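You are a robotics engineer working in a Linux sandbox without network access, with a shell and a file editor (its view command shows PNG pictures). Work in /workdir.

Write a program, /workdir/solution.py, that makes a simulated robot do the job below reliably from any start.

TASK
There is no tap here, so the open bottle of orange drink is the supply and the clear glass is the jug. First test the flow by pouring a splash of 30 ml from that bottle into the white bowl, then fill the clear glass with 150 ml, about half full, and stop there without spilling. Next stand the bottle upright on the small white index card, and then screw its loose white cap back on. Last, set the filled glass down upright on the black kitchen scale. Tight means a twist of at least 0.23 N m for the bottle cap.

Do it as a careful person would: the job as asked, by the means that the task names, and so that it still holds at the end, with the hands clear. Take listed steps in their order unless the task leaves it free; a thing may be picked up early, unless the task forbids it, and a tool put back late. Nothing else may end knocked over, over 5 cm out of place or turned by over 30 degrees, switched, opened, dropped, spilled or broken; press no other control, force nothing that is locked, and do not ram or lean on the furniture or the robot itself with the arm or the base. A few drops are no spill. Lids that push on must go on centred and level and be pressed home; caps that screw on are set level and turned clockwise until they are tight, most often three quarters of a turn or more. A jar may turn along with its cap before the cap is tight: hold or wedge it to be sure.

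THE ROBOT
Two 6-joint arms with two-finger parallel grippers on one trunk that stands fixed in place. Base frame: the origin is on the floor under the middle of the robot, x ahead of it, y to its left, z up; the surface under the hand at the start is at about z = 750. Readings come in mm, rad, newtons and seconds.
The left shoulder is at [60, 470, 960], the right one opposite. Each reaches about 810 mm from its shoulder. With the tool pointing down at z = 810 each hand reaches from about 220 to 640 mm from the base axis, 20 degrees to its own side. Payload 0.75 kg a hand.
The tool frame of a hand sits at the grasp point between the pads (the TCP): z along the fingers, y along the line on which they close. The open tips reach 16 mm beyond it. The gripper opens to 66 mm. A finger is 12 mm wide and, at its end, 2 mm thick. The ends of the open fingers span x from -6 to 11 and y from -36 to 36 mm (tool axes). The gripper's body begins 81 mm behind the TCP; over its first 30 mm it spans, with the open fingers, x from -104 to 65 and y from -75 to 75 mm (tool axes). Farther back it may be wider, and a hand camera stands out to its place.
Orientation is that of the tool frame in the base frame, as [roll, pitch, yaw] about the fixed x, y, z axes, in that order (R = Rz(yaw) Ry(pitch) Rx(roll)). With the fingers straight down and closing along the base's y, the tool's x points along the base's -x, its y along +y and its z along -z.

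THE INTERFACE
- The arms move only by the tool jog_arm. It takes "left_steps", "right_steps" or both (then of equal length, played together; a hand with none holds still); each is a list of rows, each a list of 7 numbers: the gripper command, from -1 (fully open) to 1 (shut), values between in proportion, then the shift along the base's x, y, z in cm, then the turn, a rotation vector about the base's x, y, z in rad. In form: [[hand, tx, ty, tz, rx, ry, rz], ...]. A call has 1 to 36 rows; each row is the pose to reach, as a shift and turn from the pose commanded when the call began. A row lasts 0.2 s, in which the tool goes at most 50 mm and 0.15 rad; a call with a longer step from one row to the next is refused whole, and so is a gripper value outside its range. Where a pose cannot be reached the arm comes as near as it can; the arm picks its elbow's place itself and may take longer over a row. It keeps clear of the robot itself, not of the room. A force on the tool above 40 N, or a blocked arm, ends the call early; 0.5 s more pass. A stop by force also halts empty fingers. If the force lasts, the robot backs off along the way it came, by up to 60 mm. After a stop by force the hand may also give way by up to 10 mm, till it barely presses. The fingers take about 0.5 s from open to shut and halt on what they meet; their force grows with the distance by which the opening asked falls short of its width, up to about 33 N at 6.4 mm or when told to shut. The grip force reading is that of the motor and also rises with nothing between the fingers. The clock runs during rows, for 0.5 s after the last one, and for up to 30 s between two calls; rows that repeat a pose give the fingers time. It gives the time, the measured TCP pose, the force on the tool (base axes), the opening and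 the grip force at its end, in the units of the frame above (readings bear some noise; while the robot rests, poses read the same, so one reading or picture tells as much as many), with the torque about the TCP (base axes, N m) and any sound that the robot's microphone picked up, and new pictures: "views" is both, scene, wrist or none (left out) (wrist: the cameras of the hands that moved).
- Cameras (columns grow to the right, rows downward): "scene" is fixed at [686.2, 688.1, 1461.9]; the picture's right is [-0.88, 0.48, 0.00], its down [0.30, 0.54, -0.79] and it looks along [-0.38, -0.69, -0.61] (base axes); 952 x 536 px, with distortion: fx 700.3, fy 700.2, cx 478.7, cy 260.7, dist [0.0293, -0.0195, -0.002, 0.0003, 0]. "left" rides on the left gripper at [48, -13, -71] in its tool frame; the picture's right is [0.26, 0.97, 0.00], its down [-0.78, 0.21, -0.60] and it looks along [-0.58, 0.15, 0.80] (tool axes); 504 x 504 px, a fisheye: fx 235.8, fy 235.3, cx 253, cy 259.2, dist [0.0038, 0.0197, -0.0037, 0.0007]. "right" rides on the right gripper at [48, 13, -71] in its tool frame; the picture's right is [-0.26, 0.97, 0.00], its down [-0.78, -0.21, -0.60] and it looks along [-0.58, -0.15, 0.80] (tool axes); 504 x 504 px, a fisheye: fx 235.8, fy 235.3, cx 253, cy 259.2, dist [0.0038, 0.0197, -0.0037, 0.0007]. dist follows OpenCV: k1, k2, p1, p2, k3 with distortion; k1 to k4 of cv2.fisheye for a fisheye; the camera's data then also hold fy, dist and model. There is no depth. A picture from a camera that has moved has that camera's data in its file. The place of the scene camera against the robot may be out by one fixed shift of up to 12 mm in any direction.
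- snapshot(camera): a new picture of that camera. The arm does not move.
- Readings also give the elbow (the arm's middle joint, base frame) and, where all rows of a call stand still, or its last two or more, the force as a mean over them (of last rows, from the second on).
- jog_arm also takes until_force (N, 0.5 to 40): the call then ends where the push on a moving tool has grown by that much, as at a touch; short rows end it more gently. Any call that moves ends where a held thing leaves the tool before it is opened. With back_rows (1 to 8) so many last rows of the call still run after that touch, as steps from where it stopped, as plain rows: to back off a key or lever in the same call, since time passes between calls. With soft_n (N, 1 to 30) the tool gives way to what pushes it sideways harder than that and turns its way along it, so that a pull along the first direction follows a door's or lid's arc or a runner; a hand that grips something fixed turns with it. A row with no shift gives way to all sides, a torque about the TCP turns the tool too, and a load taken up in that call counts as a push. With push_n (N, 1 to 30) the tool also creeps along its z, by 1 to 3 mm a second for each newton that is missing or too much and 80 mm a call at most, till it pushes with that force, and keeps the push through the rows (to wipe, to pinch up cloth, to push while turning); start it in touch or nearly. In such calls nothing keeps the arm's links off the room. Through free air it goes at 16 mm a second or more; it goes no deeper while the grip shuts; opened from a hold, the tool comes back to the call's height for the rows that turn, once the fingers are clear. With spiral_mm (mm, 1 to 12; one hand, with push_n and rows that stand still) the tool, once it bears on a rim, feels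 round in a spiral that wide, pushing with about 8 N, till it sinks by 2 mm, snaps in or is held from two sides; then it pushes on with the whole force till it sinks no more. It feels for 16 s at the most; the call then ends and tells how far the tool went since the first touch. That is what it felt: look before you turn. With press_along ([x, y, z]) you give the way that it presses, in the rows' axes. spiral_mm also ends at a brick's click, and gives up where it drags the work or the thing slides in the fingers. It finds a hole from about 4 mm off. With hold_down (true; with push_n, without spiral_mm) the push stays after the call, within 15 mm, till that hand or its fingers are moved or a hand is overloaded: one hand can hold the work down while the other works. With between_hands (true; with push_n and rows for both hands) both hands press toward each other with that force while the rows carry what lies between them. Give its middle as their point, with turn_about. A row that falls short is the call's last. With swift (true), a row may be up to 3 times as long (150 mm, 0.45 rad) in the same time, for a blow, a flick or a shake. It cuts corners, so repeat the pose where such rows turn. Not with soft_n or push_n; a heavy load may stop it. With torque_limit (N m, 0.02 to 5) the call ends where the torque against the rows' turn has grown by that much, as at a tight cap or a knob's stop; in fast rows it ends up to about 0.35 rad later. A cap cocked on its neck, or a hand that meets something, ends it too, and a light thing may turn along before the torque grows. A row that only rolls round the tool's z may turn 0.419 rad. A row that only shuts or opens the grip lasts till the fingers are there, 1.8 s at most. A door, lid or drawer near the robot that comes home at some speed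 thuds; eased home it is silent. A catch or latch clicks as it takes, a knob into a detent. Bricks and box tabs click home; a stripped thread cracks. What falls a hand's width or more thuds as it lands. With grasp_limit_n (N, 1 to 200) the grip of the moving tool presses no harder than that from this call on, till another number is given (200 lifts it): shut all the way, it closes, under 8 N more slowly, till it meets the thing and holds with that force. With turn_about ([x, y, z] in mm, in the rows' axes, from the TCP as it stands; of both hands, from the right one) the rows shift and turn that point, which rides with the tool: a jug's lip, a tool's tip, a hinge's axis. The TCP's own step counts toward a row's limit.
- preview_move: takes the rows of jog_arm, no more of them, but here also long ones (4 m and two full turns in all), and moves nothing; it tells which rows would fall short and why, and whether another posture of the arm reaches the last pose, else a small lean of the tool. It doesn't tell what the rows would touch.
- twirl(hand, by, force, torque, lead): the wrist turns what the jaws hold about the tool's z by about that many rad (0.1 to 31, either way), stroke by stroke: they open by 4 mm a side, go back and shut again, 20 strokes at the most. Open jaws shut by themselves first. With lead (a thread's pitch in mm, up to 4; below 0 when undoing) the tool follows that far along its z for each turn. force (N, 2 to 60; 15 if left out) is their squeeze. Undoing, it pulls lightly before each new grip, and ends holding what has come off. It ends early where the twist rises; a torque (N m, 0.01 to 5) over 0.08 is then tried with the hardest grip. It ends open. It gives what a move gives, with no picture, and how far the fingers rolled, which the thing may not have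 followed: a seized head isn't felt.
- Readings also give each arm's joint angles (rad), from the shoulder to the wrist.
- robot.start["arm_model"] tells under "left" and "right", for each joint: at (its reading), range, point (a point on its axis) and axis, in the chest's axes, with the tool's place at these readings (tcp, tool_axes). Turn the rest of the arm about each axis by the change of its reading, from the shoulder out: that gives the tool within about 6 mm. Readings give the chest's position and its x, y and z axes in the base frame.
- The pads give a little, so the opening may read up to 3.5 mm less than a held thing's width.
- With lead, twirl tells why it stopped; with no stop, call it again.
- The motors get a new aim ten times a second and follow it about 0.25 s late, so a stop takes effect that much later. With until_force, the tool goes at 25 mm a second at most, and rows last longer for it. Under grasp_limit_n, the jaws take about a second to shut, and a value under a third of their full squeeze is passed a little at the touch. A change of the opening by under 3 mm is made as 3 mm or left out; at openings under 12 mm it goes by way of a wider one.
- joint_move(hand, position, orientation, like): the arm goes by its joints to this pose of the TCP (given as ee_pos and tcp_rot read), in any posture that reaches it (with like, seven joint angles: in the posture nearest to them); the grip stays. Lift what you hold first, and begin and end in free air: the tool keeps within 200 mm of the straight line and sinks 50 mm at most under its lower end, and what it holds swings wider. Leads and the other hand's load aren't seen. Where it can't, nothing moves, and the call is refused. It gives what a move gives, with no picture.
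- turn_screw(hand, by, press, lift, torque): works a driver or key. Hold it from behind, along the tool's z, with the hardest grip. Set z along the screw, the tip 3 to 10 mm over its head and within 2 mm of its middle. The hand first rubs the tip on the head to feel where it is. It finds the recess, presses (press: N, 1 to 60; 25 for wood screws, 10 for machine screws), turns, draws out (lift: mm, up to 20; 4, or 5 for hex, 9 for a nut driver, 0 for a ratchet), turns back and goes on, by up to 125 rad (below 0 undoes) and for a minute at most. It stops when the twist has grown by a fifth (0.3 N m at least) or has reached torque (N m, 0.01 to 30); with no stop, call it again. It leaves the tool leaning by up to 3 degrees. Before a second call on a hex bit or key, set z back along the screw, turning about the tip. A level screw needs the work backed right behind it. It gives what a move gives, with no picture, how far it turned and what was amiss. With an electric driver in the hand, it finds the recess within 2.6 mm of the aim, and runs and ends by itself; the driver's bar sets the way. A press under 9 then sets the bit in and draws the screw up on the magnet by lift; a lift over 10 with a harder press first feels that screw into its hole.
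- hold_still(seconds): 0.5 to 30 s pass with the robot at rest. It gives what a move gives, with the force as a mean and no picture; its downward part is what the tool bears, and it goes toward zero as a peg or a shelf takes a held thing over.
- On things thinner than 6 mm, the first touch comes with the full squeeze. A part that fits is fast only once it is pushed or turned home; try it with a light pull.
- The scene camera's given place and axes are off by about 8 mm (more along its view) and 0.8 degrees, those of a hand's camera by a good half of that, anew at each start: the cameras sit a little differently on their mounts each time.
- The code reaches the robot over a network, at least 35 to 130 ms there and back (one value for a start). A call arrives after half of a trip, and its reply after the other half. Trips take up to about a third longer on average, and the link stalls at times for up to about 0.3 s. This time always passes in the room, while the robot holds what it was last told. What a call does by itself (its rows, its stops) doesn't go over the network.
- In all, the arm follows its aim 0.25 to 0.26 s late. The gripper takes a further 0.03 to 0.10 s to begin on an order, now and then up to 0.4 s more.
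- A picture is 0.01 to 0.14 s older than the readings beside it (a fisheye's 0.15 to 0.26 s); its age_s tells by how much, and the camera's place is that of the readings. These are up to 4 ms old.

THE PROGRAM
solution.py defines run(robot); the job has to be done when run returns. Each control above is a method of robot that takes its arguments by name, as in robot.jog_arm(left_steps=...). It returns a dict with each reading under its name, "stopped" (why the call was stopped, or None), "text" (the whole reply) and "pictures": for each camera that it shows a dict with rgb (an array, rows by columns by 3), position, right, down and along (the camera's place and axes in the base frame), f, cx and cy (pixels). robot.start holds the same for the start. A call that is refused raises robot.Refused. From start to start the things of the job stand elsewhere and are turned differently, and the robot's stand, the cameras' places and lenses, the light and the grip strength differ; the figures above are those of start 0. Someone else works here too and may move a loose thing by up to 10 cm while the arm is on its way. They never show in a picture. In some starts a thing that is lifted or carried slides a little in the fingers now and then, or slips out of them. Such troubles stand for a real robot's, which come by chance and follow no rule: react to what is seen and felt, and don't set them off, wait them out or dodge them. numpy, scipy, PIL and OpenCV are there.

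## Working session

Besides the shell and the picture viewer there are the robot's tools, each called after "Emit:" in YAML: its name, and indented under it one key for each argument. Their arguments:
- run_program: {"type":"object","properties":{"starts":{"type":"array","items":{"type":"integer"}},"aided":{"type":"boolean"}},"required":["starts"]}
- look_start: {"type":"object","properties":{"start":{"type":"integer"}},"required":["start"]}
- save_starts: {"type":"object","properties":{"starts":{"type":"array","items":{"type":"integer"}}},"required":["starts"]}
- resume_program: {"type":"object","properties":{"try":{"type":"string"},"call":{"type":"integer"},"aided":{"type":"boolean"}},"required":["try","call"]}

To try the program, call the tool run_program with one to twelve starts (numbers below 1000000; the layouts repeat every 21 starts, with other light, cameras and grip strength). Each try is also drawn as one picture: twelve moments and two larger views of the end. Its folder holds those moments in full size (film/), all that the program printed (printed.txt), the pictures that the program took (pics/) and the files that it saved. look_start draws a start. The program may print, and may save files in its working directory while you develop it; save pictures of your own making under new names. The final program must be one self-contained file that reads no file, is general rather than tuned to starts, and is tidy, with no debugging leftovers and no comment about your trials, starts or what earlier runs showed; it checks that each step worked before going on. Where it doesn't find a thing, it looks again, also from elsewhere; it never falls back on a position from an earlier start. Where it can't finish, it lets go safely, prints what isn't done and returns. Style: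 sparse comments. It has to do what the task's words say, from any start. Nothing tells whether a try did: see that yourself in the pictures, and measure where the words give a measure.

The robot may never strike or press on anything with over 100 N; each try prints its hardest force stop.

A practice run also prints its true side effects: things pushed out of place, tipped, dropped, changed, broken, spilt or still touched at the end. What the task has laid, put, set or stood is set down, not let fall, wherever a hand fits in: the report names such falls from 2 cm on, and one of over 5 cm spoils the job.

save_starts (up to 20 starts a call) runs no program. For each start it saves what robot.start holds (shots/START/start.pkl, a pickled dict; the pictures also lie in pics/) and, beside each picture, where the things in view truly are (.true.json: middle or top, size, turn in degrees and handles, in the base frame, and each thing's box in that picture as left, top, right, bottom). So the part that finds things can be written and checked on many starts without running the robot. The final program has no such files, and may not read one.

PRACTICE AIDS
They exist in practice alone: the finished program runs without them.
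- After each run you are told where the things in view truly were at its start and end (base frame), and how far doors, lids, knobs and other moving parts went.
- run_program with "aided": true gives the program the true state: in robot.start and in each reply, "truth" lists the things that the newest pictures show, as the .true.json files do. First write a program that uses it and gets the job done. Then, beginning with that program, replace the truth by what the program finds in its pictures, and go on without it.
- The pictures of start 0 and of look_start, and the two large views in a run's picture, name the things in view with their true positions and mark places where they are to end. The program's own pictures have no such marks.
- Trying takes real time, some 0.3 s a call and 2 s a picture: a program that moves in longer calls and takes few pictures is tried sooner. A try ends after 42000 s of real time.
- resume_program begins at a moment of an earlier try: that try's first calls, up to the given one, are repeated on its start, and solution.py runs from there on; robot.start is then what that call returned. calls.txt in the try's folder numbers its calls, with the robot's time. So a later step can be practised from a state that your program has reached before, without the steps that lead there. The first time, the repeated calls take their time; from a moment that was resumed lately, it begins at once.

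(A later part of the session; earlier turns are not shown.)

Emit:
run_program:
  starts: [2,19,25,45,7,36,9,0,1,12,41,4]
  aided: true

```text
start 2: the program ran to its end; ended at 576 s after 322 calls; force stops 0; side effects: none; picture: runs/023_start2/film.png
truly, at the start (base frame, mm): sports drink bottle middle [493.0, -27.0, 852.0], turned 30.0 degrees; cereal bowl middle [347.0, 347.0, 784.0], turned -168.0 degrees; tumbler middle [488.0, 177.0, 796.0], turned -16.0 degrees; index card middle [496.0, -176.0, 751.0], turned -75.0 degrees; kitchen scale middle [340.0, 73.0, 759.0], turned 0.0 degrees; bottle cap middle [380.0, -90.0, 757.0], turned -90.0 degrees; kitchen scale tare button middle [395.0, -13.0, 769.0], slid to -0.0 (shut 0.0, open 2.0)
truly, at the end (base frame, mm): sports drink bottle middle [495.0, -182.0, 854.0], turned 19.0 degrees; cereal bowl middle [347.0, 347.0, 784.0], turned -168.0 degrees; tumbler middle [335.0, 70.0, 814.0], turned -37.0 degrees; index card middle [496.0, -176.0, 751.0], turned -74.0 degrees; kitchen scale middle [340.0, 73.0, 759.0], turned 0.0 degrees; bottle cap middle [495.0, -182.0, 952.0], turned -28.0 degrees; paracord offcut middle [521.0, -406.0, 752.0]; pepper shaker middle [626.0, 286.0, 791.0], turned -52.0 degrees; black plunger middle [574.0, -621.0, 756.0], slid to -0.0 (shut 0.0, open 4.0); cord lock middle [585.0, -619.0, 756.0], turned -75.0 degrees; paracord middle [603.0, -265.0, 753.0]; candle lid middle [750.0, -350.0, 791.0], turned -90.0 degrees; paracord middle [580.0, 203.0, 753.0]
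truly, parts that move: kitchen scale tare button slides from 0 (shut) to 2 (open) mm: -0 at the start, -0 to -0 on the way, -0 at the end; black plunger slides from 0 (shut) to 4 (open) mm: -0 at the start, -0 to -0 on the way, -0 at the end; pepper dial turns from 0 (shut) to 90 (open) degrees: 90 at the start, 90 to 90 on the way, 90 at the end; salt dial turns from 0 (shut) to 90 (open) degrees: 0 at the start, 0 to 0 on the way, 0 at the end; left sunglasses arm turns from 0 (shut) to 82 (open) degrees: -0 at the start, -0 to -0 on the way, -0 at the end; right sunglasses arm turns from 0 (shut) to 90 (open) degrees: 0 at the start, 0 to 0 on the way, 0 at the end; gas lever slides from 0 (shut) to 3 (open) mm: -0 at the start, -0 to -0 on the way, -0 at the end; spark wheel turns from 0 (shut) to 360 (open) degrees: 0 at the start, 0 to 0 on the way, 0 at the end

start 19: the program ran to its end; ended at 500 s after 296 calls; force stops 0; side effects: none; picture: runs/023_start19/film.png
truly, at the start (base frame, mm): sports drink bottle middle [491.0, 7.0, 852.0], turned -10.0 degrees; cereal bowl middle [420.0, 397.0, 784.0], turned 93.0 degrees; tumbler middle [499.0, 132.0, 796.0], turned -137.0 degrees; index card middle [480.0, -149.0, 751.0], turned 93.0 degrees; kitchen scale middle [331.0, 129.0, 759.0], turned 0.0 degrees; shaker lid middle [627.0, 335.0, 831.0], turned -52.0 degrees; bottle cap middle [380.0, -40.0, 757.0], turned -90.0 degrees; pepper dial middle [626.0, 336.0, 830.0], turned to 90.0 degrees (shut 0.0, open 90.0); kitchen scale tare button middle [387.0, 43.0, 769.0], slid to -0.0 (shut 0.0, open 2.0); shaker lid middle [656.0, 298.0, 831.0], turned -70.0 degrees; salt dial middle [657.0, 298.0, 830.0], turned to 0.0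 degrees (shut 0.0, open 90.0); paracord middle [580.0, 253.0, 753.0]; pepper shaker middle [627.0, 335.0, 791.0], turned -52.0 degrees; salt shaker middle [656.0, 298.0, 791.0], turned -70.0 degrees; left sunglasses arm middle [696.0, 126.0, 773.0], turned to -0.0 degrees (shut 0.0, open 82.0)
truly, at the end (base frame, mm): sports drink bottle middle [480.0, -151.0, 854.0], turned -14.0 degrees; cereal bowl middle [420.0, 397.0, 784.0], turned 93.0 degrees; tumbler middle [324.0, 122.0, 814.0], turned -154.0 degrees; index card middle [480.0, -150.0, 751.0], turned 93.0 degrees; kitchen scale middle [331.0, 129.0, 759.0], turned 0.0 degrees; bottle cap middle [480.0, -151.0, 952.0], turned -56.0 degrees; shaker lid middle [627.0, 335.0, 831.0], turned -52.0 degrees; pepper dial middle [626.0, 336.0, 830.0], turned to 90.0 degrees (shut 0.0, open 90.0); paracord offcut middle [521.0, -356.0, 752.0]; shaker lid middle [656.0, 298.0, 831.0], turned -70.0 degrees; salt dial middle [657.0, 298.0, 830.0], turned to 0.0 degrees (shut 0.0, open 90.0); pepper shaker middle [627.0, 335.0, 791.0], turned -52.0 degrees; cord lock middle [585.0, -569.0, 756.0], turned -75.0 degrees; salt shaker middle [656.0, 298.0, 791.0], turned -70.0 degrees; paracord offcut middle [516.0, 626.0, 752.0]; paracord middle [580.0, 253.0, 753.0]
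truly, parts that move: pepper dial turns from 0 (shut) to 90 (open) degrees: 90 at the start, 90 to 90 on the way, 90 at the end; kitchen scale tare button slides from 0 (shut) to 2 (open) mm: -0 at the start, -0 to -0 on the way, -0 at the end; salt dial turns from 0 (shut) to 90 (open) degrees: 0 at the start, 0 to 0 on the way, 0 at the end; left sunglasses arm turns from 0 (shut) to 82 (open) degrees: -0 at the start, -0 to -0 on the way, -0 at the end; right sunglasses arm turns from 0 (shut) to 90 (open) degrees: 0 at the start, 0 to 0 on the way, 0 at the end; spark wheel turns from 0 (shut) to 360 (open) degrees: 0 at the start, 0 to 0 on the way, 0 at the end; gas lever slides from 0 (shut) to 3 (open) mm: -0 at the start, -0 to -0 on the way, -0 at the end

start 25: the program ran to its end; ended at 534 s after 324 calls; force stops 5, the hardest at 40 N; side effects: none; picture: runs/023_start25/film.png
truly, at the start (base frame, mm): sports drink bottle middle [561.0, -68.0, 852.0], turned 3.0 degrees; cereal bowl middle [474.0, 212.0, 784.0], turned -2.0 degrees; tumbler middle [552.0, 79.0, 796.0], turned -87.0 degrees; index card middle [545.0, -216.0, 751.0], turned 93.0 degrees; kitchen scale middle [365.0, 20.0, 759.0], turned -90.0 degrees; kitchen scale tare button middle [279.0, -35.0, 769.0], slid to -0.0 (shut 0.0, open 2.0); bottle cap middle [430.0, -140.0, 757.0], turned -90.0 degrees
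truly, at the end (base frame, mm): sports drink bottle middle [512.0, -182.0, 854.0], turned -2.0 degrees; cereal bowl middle [474.0, 212.0, 784.0], turned -2.0 degrees; tumbler middle [552.0, 79.0, 796.0], turned -87.0 degrees; index card middle [542.0, -215.0, 751.0], turned 92.0 degrees; kitchen scale middle [365.0, 20.0, 759.0], turned -90.0 degrees; bottle cap middle [512.0, -182.0, 954.0], turned 149.0 degrees; paracord offcut middle [571.0, -456.0, 752.0]; paracord offcut middle [566.0, 526.0, 752.0]; shaker lid middle [677.0, 235.0, 831.0], turned -52.0 degrees; pepper dial middle [676.0, 236.0, 830.0], turned to 90.0 degrees (shut 0.0, open 90.0); paracord middle [653.0, -315.0, 753.0]; pepper shaker middle [677.0, 235.0, 791.0], turned -52.0 degrees; shaker lid middle [706.0, 198.0, 831.0], turned -70.0 degrees; salt dial middle [707.0, 198.0, 830.0], turned to 0.0 degrees (shut 0.0, open 90.0)
truly, parts that move: kitchen scale tare button slides from 0 (shut) to 2 (open) mm: -0 at the start, -0 to -0 on the way, -0 at the end; pepper dial turns from 0 (shut) to 90 (open) degrees: 90 at the start, 90 to 90 on the way, 90 at the end; salt dial turns from 0 (shut) to 90 (open) degrees: 0 at the start, 0 to 0 on the way, 0 at the end; left sunglasses arm turns from 0 (shut) to 82 (open) degrees: -0 at the start, -0 to -0 on the way, -0 at the end; right sunglasses arm turns from 0 (shut) to 90 (open) degrees: 0 at the start, 0 to 0 on the way, 0 at the end; gas lever slides from 0 (shut) to 3 (open) mm: -0 at the start, -0 to -0 on the way, -0 at the end; spark wheel turns from 0 (shut) to 360 (open) degrees: 0 at the start, 0 to 0 on the way, 0 at the end
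ended by exception

start 45: the program ran to its end; ended at 306 s after 202 calls; force stops 0; side effects: none; picture: runs/023_start45/film.png
truly, at the start (base frame, mm): sports drink bottle middle [539.0, 12.0, 852.0], turned -9.0 degrees; cereal bowl middle [369.0, 358.0, 784.0], turned 36.0 degrees; tumbler middle [536.0, 209.0, 796.0], turned -169.0 degrees; index card middle [527.0, -141.0, 751.0], turned 92.0 degrees; kitchen scale middle [365.0, 120.0, 759.0], turned -90.0 degrees; kitchen scale tare button middle [279.0, 65.0, 769.0], slid to -0.0 (shut 0.0, open 2.0); bottle cap middle [430.0, -40.0, 757.0], turned -90.0 degrees; black plunger middle [624.0, -572.0, 756.0], slid to -0.0 (shut 0.0, open 4.0); cord lock middle [635.0, -569.0, 756.0], turned -75.0 degrees
truly, at the end (base frame, mm): sports drink bottle middle [493.0, 330.0, 852.0], turned -55.0 degrees; cereal bowl middle [369.0, 358.0, 784.0], turned 36.0 degrees; tumbler middle [536.0, 209.0, 796.0], turned -169.0 degrees; index card middle [527.0, -141.0, 751.0], turned 92.0 degrees; kitchen scale middle [365.0, 120.0, 759.0], turned -90.0 degrees; shaker lid middle [677.0, 335.0, 831.0], turned -52.0 degrees; pepper dial middle [676.0, 336.0, 830.0], turned to 90.0 degrees (shut 0.0, open 90.0); paracord offcut middle [571.0, -356.0, 752.0]; shaker lid middle [706.0, 298.0, 831.0], turned -70.0 degrees; salt dial middle [707.0, 298.0, 830.0], turned to 0.0 degrees (shut 0.0, open 90.0); kitchen scale tare button middle [279.0, 65.0, 769.0], slid to -0.0 (shut 0.0, open 2.0); paracord middle [630.0, 253.0, 753.0]; pepper shaker middle [677.0, 335.0, 791.0], turned -52.0 degrees; black plunger middle [624.0, -572.0, 756.0], slid to -0.0 (shut 0.0, open 4.0); cord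 lock middle [635.0, -569.0, 756.0], turned -75.0 degrees; salt shaker middle [706.0, 298.0, 791.0], turned -70.0 degrees
truly, parts that move: kitchen scale tare button slides from 0 (shut) to 2 (open) mm: -0 at the start, -0 to -0 on the way, -0 at the end; black plunger slides from 0 (shut) to 4 (open) mm: -0 at the start, -0 to -0 on the way, -0 at the end; pepper dial turns from 0 (shut) to 90 (open) degrees: 90 at the start, 90 to 90 on the way, 90 at the end; salt dial turns from 0 (shut) to 90 (open) degrees: 0 at the start, 0 to 0 on the way, 0 at the end; right sunglasses arm turns from 0 (shut) to 90 (open) degrees: 0 at the start, 0 to 0 on the way, 0 at the end; left sunglasses arm turns from 0 (shut) to 82 (open) degrees: -0 at the start, -0 to -0 on the way, -0 at the end
ended by exception

start 7: the program ran to its end; ended at 481 s after 328 calls; force stops 1, the hardest at 40 N; side effects: none; picture: runs/023_start7/film.png
truly, at the start (base frame, mm): sports drink bottle middle [543.0, 34.0, 852.0], turned 25.0 degrees; cereal bowl middle [447.0, 344.0, 784.0], turned -22.0 degrees; tumbler middle [543.0, 183.0, 796.0], turned 89.0 degrees; index card middle [532.0, -135.0, 751.0], turned 3.0 degrees; kitchen scale middle [345.0, 102.0, 759.0], turned 84.0 degrees; kitchen scale tare button middle [436.0, 147.0, 769.0], slid to -0.0 (shut 0.0, open 2.0); black plunger middle [624.0, -571.0, 756.0], slid to -0.0 (shut 0.0, open 4.0); cord lock middle [635.0, -569.0, 756.0], turned -75.0 degrees; bottle cap middle [430.0, -40.0, 757.0], turned -90.0 degrees
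truly, at the end (base frame, mm): sports drink bottle middle [554.0, -139.0, 854.0], turned 9.0 degrees; cereal bowl middle [447.0, 344.0, 784.0], turned -22.0 degrees; tumbler middle [543.0, 183.0, 796.0], turned 89.0 degrees; index card middle [533.0, -135.0, 751.0], turned 3.0 degrees; kitchen scale middle [345.0, 102.0, 759.0], turned 84.0 degrees; bottle cap middle [488.0, -174.0, 760.0], turned 55.0 degrees; paracord middle [653.0, -215.0, 753.0]; beaded sleeve middle [725.0, -151.0, 758.0], turned 130.0 degrees; paracord offcut middle [571.0, -356.0, 752.0]; right sunglasses arm middle [761.0, 6.0, 773.0], turned to 0.0 degrees (shut 0.0, open 90.0); candle lid middle [800.0, -300.0, 791.0], turned -90.0 degrees; kitchen scale tare button middle [436.0, 147.0, 769.0], slid to -0.0 (shut 0.0, open 2.0); candle tin middle [800.0, -300.0, 771.0], turned -90.0 degrees; shaker lid middle [676.0, 336.0, 831.0], turned -52.0 degrees; pepper dial middle [676.0, 336.0, 830.0], turned to 90.0 degrees (shut 0.0, open 90.0); left sunglasses arm middle [746.0, 127.0, 773.0], turned to -0.0 degrees (shut 0.0, open 82.0)
truly, parts that move: kitchen scale tare button slides from 0 (shut) to 2 (open) mm: -0 at the start, -0 to -0 on the way, -0 at the end; black plunger slides from 0 (shut) to 4 (open) mm: -0 at the start, -0 to -0 on the way, -0 at the end; pepper dial turns from 0 (shut) to 90 (open) degrees: 90 at the start, 90 to 90 on the way, 90 at the end; salt dial turns from 0 (shut) to 90 (open) degrees: 0 at the start, 0 to 0 on the way, 0 at the end; left sunglasses arm turns from 0 (shut) to 82 (open) degrees: -0 at the start, -0 to -0 on the way, -0 at the end; right sunglasses arm turns from 0 (shut) to 90 (open) degrees: 0 at the start, 0 to 0 on the way, 0 at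 the end; gas lever slides from 0 (shut) to 3 (open) mm: -0 at the start, -0 to -0 on the way, -0 at the end; spark wheel turns from 0 (shut) to 360 (open) degrees: 0 at the start, 0 to 0 on the way, 0 at the end
ended by exception

start 36: the program ran to its end; ended at 553 s after 376 calls; force stops 0; side effects: none; picture: runs/023_start36/film.png
truly, at the start (base frame, mm): sports drink bottle middle [510.0, 10.0, 852.0], turned -90.0 degrees; cereal bowl middle [416.0, 350.0, 784.0], turned 176.0 degrees; tumbler middle [506.0, 189.0, 796.0], turned 76.0 degrees; index card middle [480.0, -100.0, 751.0], turned -90.0 degrees; kitchen scale middle [315.0, 120.0, 759.0], turned -90.0 degrees; bottle cap middle [380.0, -40.0, 757.0], turned -90.0 degrees; kitchen scale tare button middle [229.0, 65.0, 769.0], slid to -0.0 (shut 0.0, open 2.0); shaker lid middle [627.0, 335.0, 831.0], turned -52.0 degrees; pepper dial middle [626.0, 336.0, 830.0], turned to 90.0 degrees (shut 0.0, open 90.0); paracord middle [580.0, 253.0, 753.0]; shaker lid middle [656.0, 298.0, 831.0], turned -70.0 degrees; salt dial middle [657.0, 298.0, 830.0], turned to 0.0 degrees (shut 0.0, open 90.0); pepper shaker middle [627.0, 335.0, 791.0], turned -52.0 degrees; salt shaker middle [656.0, 298.0, 791.0], turned -70.0 degrees
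truly, at the end (base frame, mm): sports drink bottle middle [480.0, -108.0, 854.0], turned -93.0 degrees; cereal bowl middle [416.0, 350.0, 784.0], turned 176.0 degrees; tumbler middle [311.0, 112.0, 814.0], turned 53.0 degrees; index card middle [480.0, -101.0, 751.0], turned -90.0 degrees; kitchen scale middle [315.0, 120.0, 759.0], turned -90.0 degrees; bottle cap middle [480.0, -108.0, 952.0], turned -43.0 degrees; paracord offcut middle [521.0, -356.0, 752.0]; black plunger middle [574.0, -572.0, 756.0], slid to -0.0 (shut 0.0, open 4.0); cord lock middle [585.0, -569.0, 756.0], turned -75.0 degrees; paracord middle [580.0, 253.0, 753.0]; paracord middle [603.0, -215.0, 753.0]; candle lid middle [750.0, -300.0, 791.0], turned -90.0 degrees
truly, parts that move: kitchen scale tare button slides from 0 (shut) to 2 (open) mm: -0 at the start, -0 to -0 on the way, -0 at the end; pepper dial turns from 0 (shut) to 90 (open) degrees: 90 at the start, 90 to 90 on the way, 90 at the end; salt dial turns from 0 (shut) to 90 (open) degrees: 0 at the start, 0 to 0 on the way, 0 at the end; black plunger slides from 0 (shut) to 4 (open) mm: -0 at the start, -0 to -0 on the way, -0 at the end; left sunglasses arm turns from 0 (shut) to 82 (open) degrees: -0 at the start, -0 to -0 on the way, -0 at the end; right sunglasses arm turns from 0 (shut) to 90 (open) degrees: 0 at the start, 0 to 0 on the way, 0 at the end; gas lever slides from 0 (shut) to 3 (open) mm: -0 at the start, -0 to -0 on the way, -0 at the end; spark wheel turns from 0 (shut) to 360 (open) degrees: 0 at the start, 0 to 0 on the way, 0 at the end

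start 9: the program ran to its end; ended at 131 s after 72 calls; force stops 0; side effects: orange drink is still touched; picture: runs/023_start9/film.png
truly, at the start (base frame, mm): sports drink bottle middle [560.0, -40.0, 852.0], turned -90.0 degrees; cereal bowl middle [528.0, 340.0, 784.0], turned 87.0 degrees; tumbler middle [532.0, 61.0, 796.0], turned 6.0 degrees; index card middle [547.0, -183.0, 751.0], turned 100.0 degrees; kitchen scale middle [350.0, 84.0, 759.0], turned 160.0 degrees; kitchen scale tare button middle [328.0, 184.0, 769.0], slid to -0.0 (shut 0.0, open 2.0); bottle cap middle [430.0, -90.0, 757.0], turned -90.0 degrees
truly, at the end (base frame, mm): sports drink bottle middle [544.0, 77.0, 961.0], turned -93.0 degrees; cereal bowl middle [528.0, 340.0, 784.0], turned 87.0 degrees; tumbler middle [492.0, 7.0, 796.0], turned 3.0 degrees; index card middle [547.0, -183.0, 751.0], turned 100.0 degrees; kitchen scale middle [350.0, 84.0, 759.0], turned 160.0 degrees; shaker lid middle [706.0, 248.0, 831.0], turned -70.0 degrees; salt dial middle [707.0, 248.0, 830.0], turned to 0.0 degrees (shut 0.0, open 90.0); shaker lid middle [677.0, 285.0, 831.0], turned -52.0 degrees; pepper dial middle [676.0, 286.0, 830.0], turned to 90.0 degrees (shut 0.0, open 90.0); paracord middle [630.0, 203.0, 753.0]; left sunglasses arm middle [746.0, 76.0, 773.0], turned to -0.0 degrees (shut 0.0, open 82.0); bottle cap middle [430.0, -90.0, 757.0], turned -90.0 degrees; salt shaker middle [706.0, 248.0, 791.0], turned -70.0 degrees; pepper shaker middle [677.0, 285.0, 791.0], turned -52.0 degrees; kitchen scale tare button middle [328.0, 184.0, 769.0], slid to -0.0 (shut 0.0, open 2.0); paracord offcut middle [571.0, -406.0, 752.0]
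truly, parts that move: kitchen scale tare button slides from 0 (shut) to 2 (open) mm: -0 at the start, -0 to -0 on the way, -0 at the end; pepper dial turns from 0 (shut) to 90 (open) degrees: 90 at the start, 90 to 90 on the way, 90 at the end; salt dial turns from 0 (shut) to 90 (open) degrees: 0 at the start, 0 to 0 on the way, 0 at the end; left sunglasses arm turns from 0 (shut) to 82 (open) degrees: -0 at the start, -0 to -0 on the way, -0 at the end; right sunglasses arm turns from 0 (shut) to 90 (open) degrees: 0 at the start, 0 to 0 on the way, 0 at the end; black plunger slides from 0 (shut) to 4 (open) mm: -0 at the start, -0 to -0 on the way, -0 at the end
ended by exception

start 0: the program ran to its end; ended at 349 s after 216 calls; force stops 2, the hardest at 42 N; side effects: none; picture: runs/023_start0/film.png
truly, at the start (base frame, mm): sports drink bottle middle [488.0, 10.0, 852.0], turned -11.0 degrees; cereal bowl middle [384.0, 306.0, 784.0], turned 13.0 degrees; tumbler middle [500.0, 110.0, 796.0], turned 180.0 degrees; index card middle [471.0, -206.0, 751.0], turned 90.0 degrees; kitchen scale middle [314.0, 36.0, 759.0], turned 92.0 degrees; bottle cap middle [380.0, -90.0, 757.0], turned -90.0 degrees; kitchen scale tare button middle [398.0, 94.0, 769.0], slid to -0.0 (shut 0.0, open 2.0)
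truly, at the end (base frame, mm): sports drink bottle middle [473.0, -203.0, 854.0], turned -22.0 degrees; cereal bowl middle [384.0, 306.0, 784.0], turned 13.0 degrees; tumbler middle [443.0, 183.0, 796.0], turned 180.0 degrees; index card middle [472.0, -206.0, 751.0], turned 91.0 degrees; kitchen scale middle [314.0, 36.0, 759.0], turned 92.0 degrees; shaker lid middle [626.0, 286.0, 831.0], turned -52.0 degrees; pepper dial middle [626.0, 286.0, 830.0], turned to 90.0 degrees (shut 0.0, open 90.0); paracord offcut middle [521.0, -406.0, 752.0]; shaker lid middle [656.0, 248.0, 831.0], turned -70.0 degrees; salt dial middle [657.0, 248.0, 830.0], turned to 0.0 degrees (shut 0.0, open 90.0); pepper shaker middle [626.0, 286.0, 791.0], turned -52.0 degrees; black plunger middle [574.0, -621.0, 756.0], slid to -0.0 (shut 0.0, open 4.0); cord lock middle [585.0, -619.0, 756.0], turned -75.0 degrees; paracord middle [603.0, -265.0, 753.0]; salt shaker middle [656.0, 248.0, 791.0], turned -70.0 degrees; paracord middle [580.0, 203.0, 753.0]
truly, parts that move: kitchen scale tare button slides from 0 (shut) to 2 (open) mm: -0 at the start, -0 to -0 on the way, -0 at the end; black plunger slides from 0 (shut) to 4 (open) mm: -0 at the start, -0 to -0 on the way, -0 at the end; pepper dial turns from 0 (shut) to 90 (open) degrees: 90 at the start, 90 to 90 on the way, 90 at the end; salt dial turns from 0 (shut) to 90 (open) degrees: 0 at the start, 0 to 0 on the way, 0 at the end; left sunglasses arm turns from 0 (shut) to 82 (open) degrees: -0 at the start, -0 to -0 on the way, -0 at the end; right sunglasses arm turns from 0 (shut) to 90 (open) degrees: 0 at the start, 0 to 0 on the way, 0 at the end; gas lever slides from 0 (shut) to 3 (open) mm: -0 at the start, -0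 to -0 on the way, -0 at the end; spark wheel turns from 0 (shut) to 360 (open) degrees: 0 at the start, 0 to 0 on the way, 0 at the end
ended by exception

start 1: the program ran to its end; ended at 744 s after 438 calls; force stops 0; side effects: none; picture: runs/023_start1/film.png
truly, at the start (base frame, mm): sports drink bottle middle [504.0, -92.0, 852.0], turned 81.0 degrees; cereal bowl middle [391.0, 302.0, 784.0], turned -125.0 degrees; tumbler middle [512.0, 10.0, 796.0], turned -7.0 degrees; index card middle [480.0, -200.0, 751.0], turned -90.0 degrees; kitchen scale middle [332.0, 57.0, 759.0], turned -7.0 degrees; bottle cap middle [380.0, -140.0, 757.0], turned -90.0 degrees; kitchen scale tare button middle [377.0, -35.0, 769.0], slid to -0.0 (shut 0.0, open 2.0)
truly, at the end (base frame, mm): sports drink bottle middle [482.0, -201.0, 854.0], turned 82.0 degrees; cereal bowl middle [391.0, 302.0, 784.0], turned -125.0 degrees; tumbler middle [339.0, 46.0, 814.0], turned 5.0 degrees; index card middle [480.0, -200.0, 751.0], turned -90.0 degrees; kitchen scale middle [332.0, 57.0, 759.0], turned -7.0 degrees; kitchen scale tare button middle [377.0, -35.0, 769.0], slid to -0.0 (shut 0.0, open 2.0); bottle cap middle [482.0, -201.0, 952.0], turned -27.0 degrees; paracord middle [580.0, 153.0, 753.0]; shaker lid middle [627.0, 235.0, 831.0], turned -52.0 degrees; pepper dial middle [626.0, 236.0, 830.0], turned to 90.0 degrees (shut 0.0, open 90.0); shaker lid middle [656.0, 198.0, 831.0], turned -70.0 degrees; salt dial middle [657.0, 198.0, 830.0], turned to 0.0 degrees (shut 0.0, open 90.0); pepper shaker middle [627.0, 235.0, 791.0], turned -52.0 degrees; salt shaker middle [656.0, 198.0, 791.0], turned -70.0 degrees; paracord offcut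 middle [521.0, -456.0, 752.0]; left sunglasses arm middle [696.0, 26.0, 773.0], turned to -0.0 degrees (shut 0.0, open 82.0)
truly, parts that move: kitchen scale tare button slides from 0 (shut) to 2 (open) mm: -0 at the start, -0 to -0 on the way, -0 at the end; pepper dial turns from 0 (shut) to 90 (open) degrees: 90 at the start, 90 to 90 on the way, 90 at the end; salt dial turns from 0 (shut) to 90 (open) degrees: 0 at the start, 0 to 0 on the way, 0 at the end; left sunglasses arm turns from 0 (shut) to 82 (open) degrees: -0 at the start, -0 to -0 on the way, -0 at the end; right sunglasses arm turns from 0 (shut) to 90 (open) degrees: 0 at the start, 0 to 0 on the way, 0 at the end; green plunger slides from 0 (shut) to 4 (open) mm: -0 at the start, -0 to -0 on the way, -0 at the end; black plunger slides from 0 (shut) to 4 (open) mm: -0 at the start, -0 to -0 on the way, -0 at the end
ended by exception

start 12: the program ran to its end; ended at 666 s after 384 calls; force stops 1, the hardest at 40 N; side effects: none; picture: runs/023_start12/film.png
truly, at the start (base frame, mm): sports drink bottle middle [481.0, -28.0, 852.0], turned -91.0 degrees; cereal bowl middle [338.0, 252.0, 784.0], turned 100.0 degrees; tumbler middle [490.0, 94.0, 796.0], turned 102.0 degrees; index card middle [476.0, -255.0, 751.0], turned -44.0 degrees; kitchen scale middle [337.0, 27.0, 759.0], turned 0.0 degrees; kitchen scale tare button middle [392.0, -59.0, 769.0], slid to -0.0 (shut 0.0, open 2.0); bottle cap middle [380.0, -140.0, 757.0], turned -90.0 degrees
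truly, at the end (base frame, mm): sports drink bottle middle [450.0, -238.0, 854.0], turned -102.0 degrees; cereal bowl middle [338.0, 252.0, 784.0], turned 100.0 degrees; tumbler middle [336.0, 22.0, 814.0], turned 94.0 degrees; index card middle [476.0, -254.0, 751.0], turned -44.0 degrees; kitchen scale middle [337.0, 27.0, 759.0], turned 0.0 degrees; kitchen scale tare button middle [392.0, -59.0, 769.0], slid to -0.0 (shut 0.0, open 2.0); bottle cap middle [450.0, -238.0, 952.0], turned -56.0 degrees; paracord middle [580.0, 153.0, 753.0]; shaker lid middle [627.0, 235.0, 831.0], turned -52.0 degrees; pepper dial middle [626.0, 236.0, 830.0], turned to 90.0 degrees (shut 0.0, open 90.0); shaker lid middle [656.0, 198.0, 831.0], turned -70.0 degrees; salt dial middle [657.0, 198.0, 830.0], turned to 0.0 degrees (shut 0.0, open 90.0); pepper shaker middle [627.0, 235.0, 791.0], turned -52.0 degrees; salt shaker middle [656.0, 198.0, 791.0], turned -70.0 degrees; paracord offcut middle [521.0, -456.0, 752.0]; left sunglasses arm middle [696.0, 26.0, 773.0], turned to -0.0 degrees (shut 0.0, open 82.0)
truly, parts that move: kitchen scale tare button slides from 0 (shut) to 2 (open) mm: -0 at the start, -0 to -0 on the way, -0 at the end; pepper dial turns from 0 (shut) to 90 (open) degrees: 90 at the start, 90 to 90 on the way, 90 at the end; salt dial turns from 0 (shut) to 90 (open) degrees: 0 at the start, 0 to 0 on the way, 0 at the end; left sunglasses arm turns from 0 (shut) to 82 (open) degrees: -0 at the start, -0 to -0 on the way, -0 at the end; right sunglasses arm turns from 0 (shut) to 90 (open) degrees: 0 at the start, 0 to 0 on the way, 0 at the end; black plunger slides from 0 (shut) to 4 (open) mm: -0 at the start, -0 to -0 on the way, -0 at the end
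ended by exception

start 41: the program ran to its end; ended at 146 s after 81 calls; force stops 0; side effects: orange drink tipped; spilled 233 ml or g; something was spilt; picture: runs/023_start41/film.png
truly, at the start (base frame, mm): sports drink bottle middle [496.0, -29.0, 852.0], turned -4.0 degrees; cereal bowl middle [384.0, 258.0, 784.0], turned -143.0 degrees; tumbler middle [515.0, 80.0, 796.0], turned 1.0 degrees; index card middle [473.0, -246.0, 751.0], turned 152.0 degrees; kitchen scale middle [315.0, 20.0, 759.0], turned -90.0 degrees; kitchen scale tare button middle [229.0, -35.0, 769.0], slid to -0.0 (shut 0.0, open 2.0); cord lock middle [585.0, -669.0, 756.0], turned -75.0 degrees; shaker lid middle [627.0, 235.0, 831.0], turned -52.0 degrees; pepper dial middle [626.0, 236.0, 830.0], turned to 90.0 degrees (shut 0.0, open 90.0); paracord middle [580.0, 153.0, 753.0]; shaker lid middle [656.0, 198.0, 831.0], turned -70.0 degrees; salt dial middle [657.0, 198.0, 830.0], turned to 0.0 degrees (shut 0.0, open 90.0); pepper shaker middle [627.0, 235.0, 791.0], turned -52.0 degrees; bottle cap middle [380.0, -140.0, 757.0], turned -90.0 degrees; paracord offcut middle [521.0, -456.0, 752.0]; salt shaker middle [656.0, 198.0, 791.0], turned -70.0 degrees
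truly, at the end (base frame, mm): sports drink bottle middle [470.0, 155.0, 785.0], turned -23.0 degrees; cereal bowl middle [384.0, 258.0, 784.0], turned -143.0 degrees; tumbler middle [515.0, 80.0, 796.0], turned 1.0 degrees; index card middle [473.0, -246.0, 751.0], turned 152.0 degrees; kitchen scale middle [315.0, 20.0, 759.0], turned -90.0 degrees; shaker lid middle [627.0, 235.0, 831.0], turned -52.0 degrees; pepper dial middle [626.0, 236.0, 830.0], turned to 90.0 degrees (shut 0.0, open 90.0); paracord offcut middle [521.0, -456.0, 752.0]; paracord offcut middle [516.0, 526.0, 752.0]; shaker lid middle [656.0, 198.0, 831.0], turned -70.0 degrees; salt dial middle [657.0, 198.0, 830.0], turned to 0.0 degrees (shut 0.0, open 90.0); pepper shaker middle [627.0, 235.0, 791.0], turned -52.0 degrees; paracord middle [603.0, -315.0, 753.0]; salt shaker middle [656.0, 198.0, 791.0], turned -70.0 degrees; paracord middle [580.0, 153.0, 753.0]; candle lid middle [750.0, -400.0, 791.0], turned -90.0 degrees
truly, parts that move: kitchen scale tare button slides from 0 (shut) to 2 (open) mm: -0 at the start, -0 to -0 on the way, -0 at the end; pepper dial turns from 0 (shut) to 90 (open) degrees: 90 at the start, 90 to 90 on the way, 90 at the end; salt dial turns from 0 (shut) to 90 (open) degrees: 0 at the start, 0 to 0 on the way, 0 at the end; left sunglasses arm turns from 0 (shut) to 82 (open) degrees: -0 at the start, -0 to -0 on the way, -0 at the end; right sunglasses arm turns from 0 (shut) to 90 (open) degrees: 0 at the start, 0 to 0 on the way, 0 at the end
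ended by exception

start 4: the program ran to its end; ended at 822 s after 432 calls; force stops 0; side effects: none; picture: runs/023_start4/film.png
truly, at the start (base frame, mm): sports drink bottle middle [561.0, -68.0, 852.0], turned 3.0 degrees; cereal bowl middle [474.0, 212.0, 784.0], turned -2.0 degrees; tumbler middle [552.0, 79.0, 796.0], turned -87.0 degrees; index card middle [545.0, -216.0, 751.0], turned 94.0 degrees; kitchen scale middle [365.0, 20.0, 759.0], turned -90.0 degrees; kitchen scale tare button middle [279.0, -35.0, 769.0], slid to -0.0 (shut 0.0, open 2.0); bottle cap middle [430.0, -140.0, 757.0], turned -90.0 degrees
truly, at the end (base frame, mm): sports drink bottle middle [563.0, -224.0, 854.0], turned -27.0 degrees; cereal bowl middle [474.0, 212.0, 784.0], turned -2.0 degrees; tumbler middle [552.0, 79.0, 796.0], turned -87.0 degrees; index card middle [546.0, -217.0, 751.0], turned 92.0 degrees; kitchen scale middle [365.0, 20.0, 759.0], turned -90.0 degrees; bottle cap middle [563.0, -224.0, 952.0], turned -32.0 degrees; paracord offcut middle [571.0, -456.0, 752.0]; paracord offcut middle [566.0, 526.0, 752.0]; shaker lid middle [676.0, 236.0, 831.0], turned -52.0 degrees; pepper dial middle [676.0, 236.0, 830.0], turned to 90.0 degrees (shut 0.0, open 90.0); paracord middle [653.0, -315.0, 753.0]; pepper shaker middle [676.0, 236.0, 791.0], turned -52.0 degrees; shaker lid middle [706.0, 198.0, 831.0], turned -70.0 degrees; salt dial middle [707.0, 198.0, 830.0], turned to 0.0 degrees (shut 0.0, open 90.0)
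truly, parts that move: kitchen scale tare button slides from 0 (shut) to 2 (open) mm: -0 at the start, -0 to -0 on the way, -0 at the end; pepper dial turns from 0 (shut) to 90 (open) degrees: 90 at the start, 90 to 90 on the way, 90 at the end; salt dial turns from 0 (shut) to 90 (open) degrees: 0 at the start, 0 to 0 on the way, 0 at the end; left sunglasses arm turns from 0 (shut) to 82 (open) degrees: -0 at the start, -0 to -0 on the way, -0 at the end; right sunglasses arm turns from 0 (shut) to 90 (open) degrees: 0 at the start, 0 to 0 on the way, 0 at the end; spark wheel turns from 0 (shut) to 360 (open) degrees: 0 at the start, 0 to 0 on the way, 0 at the end; green plunger slides from 0 (shut) to 4 (open) mm: -0 at the start, -0 to -0 on the way, -0 at the end
ended by exception
```

```bash
cd /workdir; for s in 2 19 25 45 7 36 9 0 1 12 41 4; do echo "== $s: $(grep -c DID runs/023_start$s/log.txt) done, $(tail -1 runs/023_start$s/log.txt)"; grep -h "TROUBLE\|STOP\|SHORT\|FORCED" runs/023_start$s/log.txt | sed 's/the force on the tool passed its limit at//; s/(the readings.*//; s/stopped in //' | cut -c1-120 | uniq | head -9; done
```

```text
== 2: 4 done, real minutes 14.09
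FORCED release
== 19: 4 done, real minutes 14.81
== 25: 2 done, real minutes 12.69
TROUBLE Slid pour the bottle has slid
FORCED release
STOP 472.5 hands_off row 12 (left hand):  40 N 
STOP 476.9 hands_off row 15 (left hand):  40 N 
STOP 483.2 hands_off row 25 (left hand):  40 N 
TROUBLE Trouble hands_off the left arm was stopped: row 25 (left hand):  40 N 
STOP 491.1 hands_off row 9 (left hand):  40 N 
STOP 494.4 hands_off row 10 (left hand):  40 N 
== 45: 1 done, real minutes 7.11
TROUBLE Slid pour the bottle has slid
STOP 100.6 hoist_bottle row 5 (left hand): the held thing left the tool; the commanded pose is now the measured one
TROUBLE Lost hoist_bottle the left hand lost what it held
STOP 118.8 take_bottle row 9 (left hand): the held thing left the tool; the commanded pose is now the measured one
TROUBLE Lost take_bottle the left hand lost what it held
TROUBLE Slid pour the bottle has slid
STOP 190.2 pour row 20 (left hand): the held thing left the tool; the commanded pose is now the measured one
TROUBLE Lost pour the left hand lost what it held
STOP 254.1 take_bottle row 7 (left hand): the held thing left the tool; the commanded pose is now the measured one
== 7: 2 done, real minutes 11.72
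STOP 181.3 take_bottle row 6 (right hand): the held thing left the tool; the commanded pose is now the measured one
TROUBLE Lost take_bottle the right hand lost what it held
STOP 209.9 hoist_bottle row 5 (right hand):  40 N 
TROUBLE Lost tighten_cap the cap is not on the bottle
TROUBLE Trouble take_cap the right hand cannot reach [651.0, -63.0, 772.0]
== 36: 4 done, real minutes 13.64
TROUBLE Slid pour the bottle has slid
== 9: 0 done, real minutes 3.96
TROUBLE Trouble watch_glass the right arm did not arrive
== 0: 2 done, real minutes 7.85
STOP 313.0 tighten_cap row 3 (right hand):  40 N 
STOP 316.6 tighten_cap row 4 (right hand):  42 N 
TROUBLE Trouble tighten_cap the right arm was stopped: row 4 (right hand):  42 N 
== 1: 4 done, real minutes 17.11
TROUBLE Trouble weigh_glass the glass does not stand on the scale
== 12: 4 done, real minutes 21.9
FORCED release
STOP 527.3 hands_off row 16 (left hand):  40 N 
TROUBLE Trouble weigh_glass the glass does not stand on the scale
== 41: 1 done, real minutes 4.97
STOP 80.6 watch_glass row 8 (left hand): the held thing left the tool; the commanded pose is now the measured one
TROUBLE Lost pour the left hand lost what it held
TROUBLE Trouble survey the bottle was not found
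== 4: 3 done, real minutes 16.07
FORCED release
STOP 455.4 hold_bottle row 3 (left hand): the held thing left the tool; the commanded pose is now the measured one
TROUBLE Trouble tighten_cap the cap did not get tight
```

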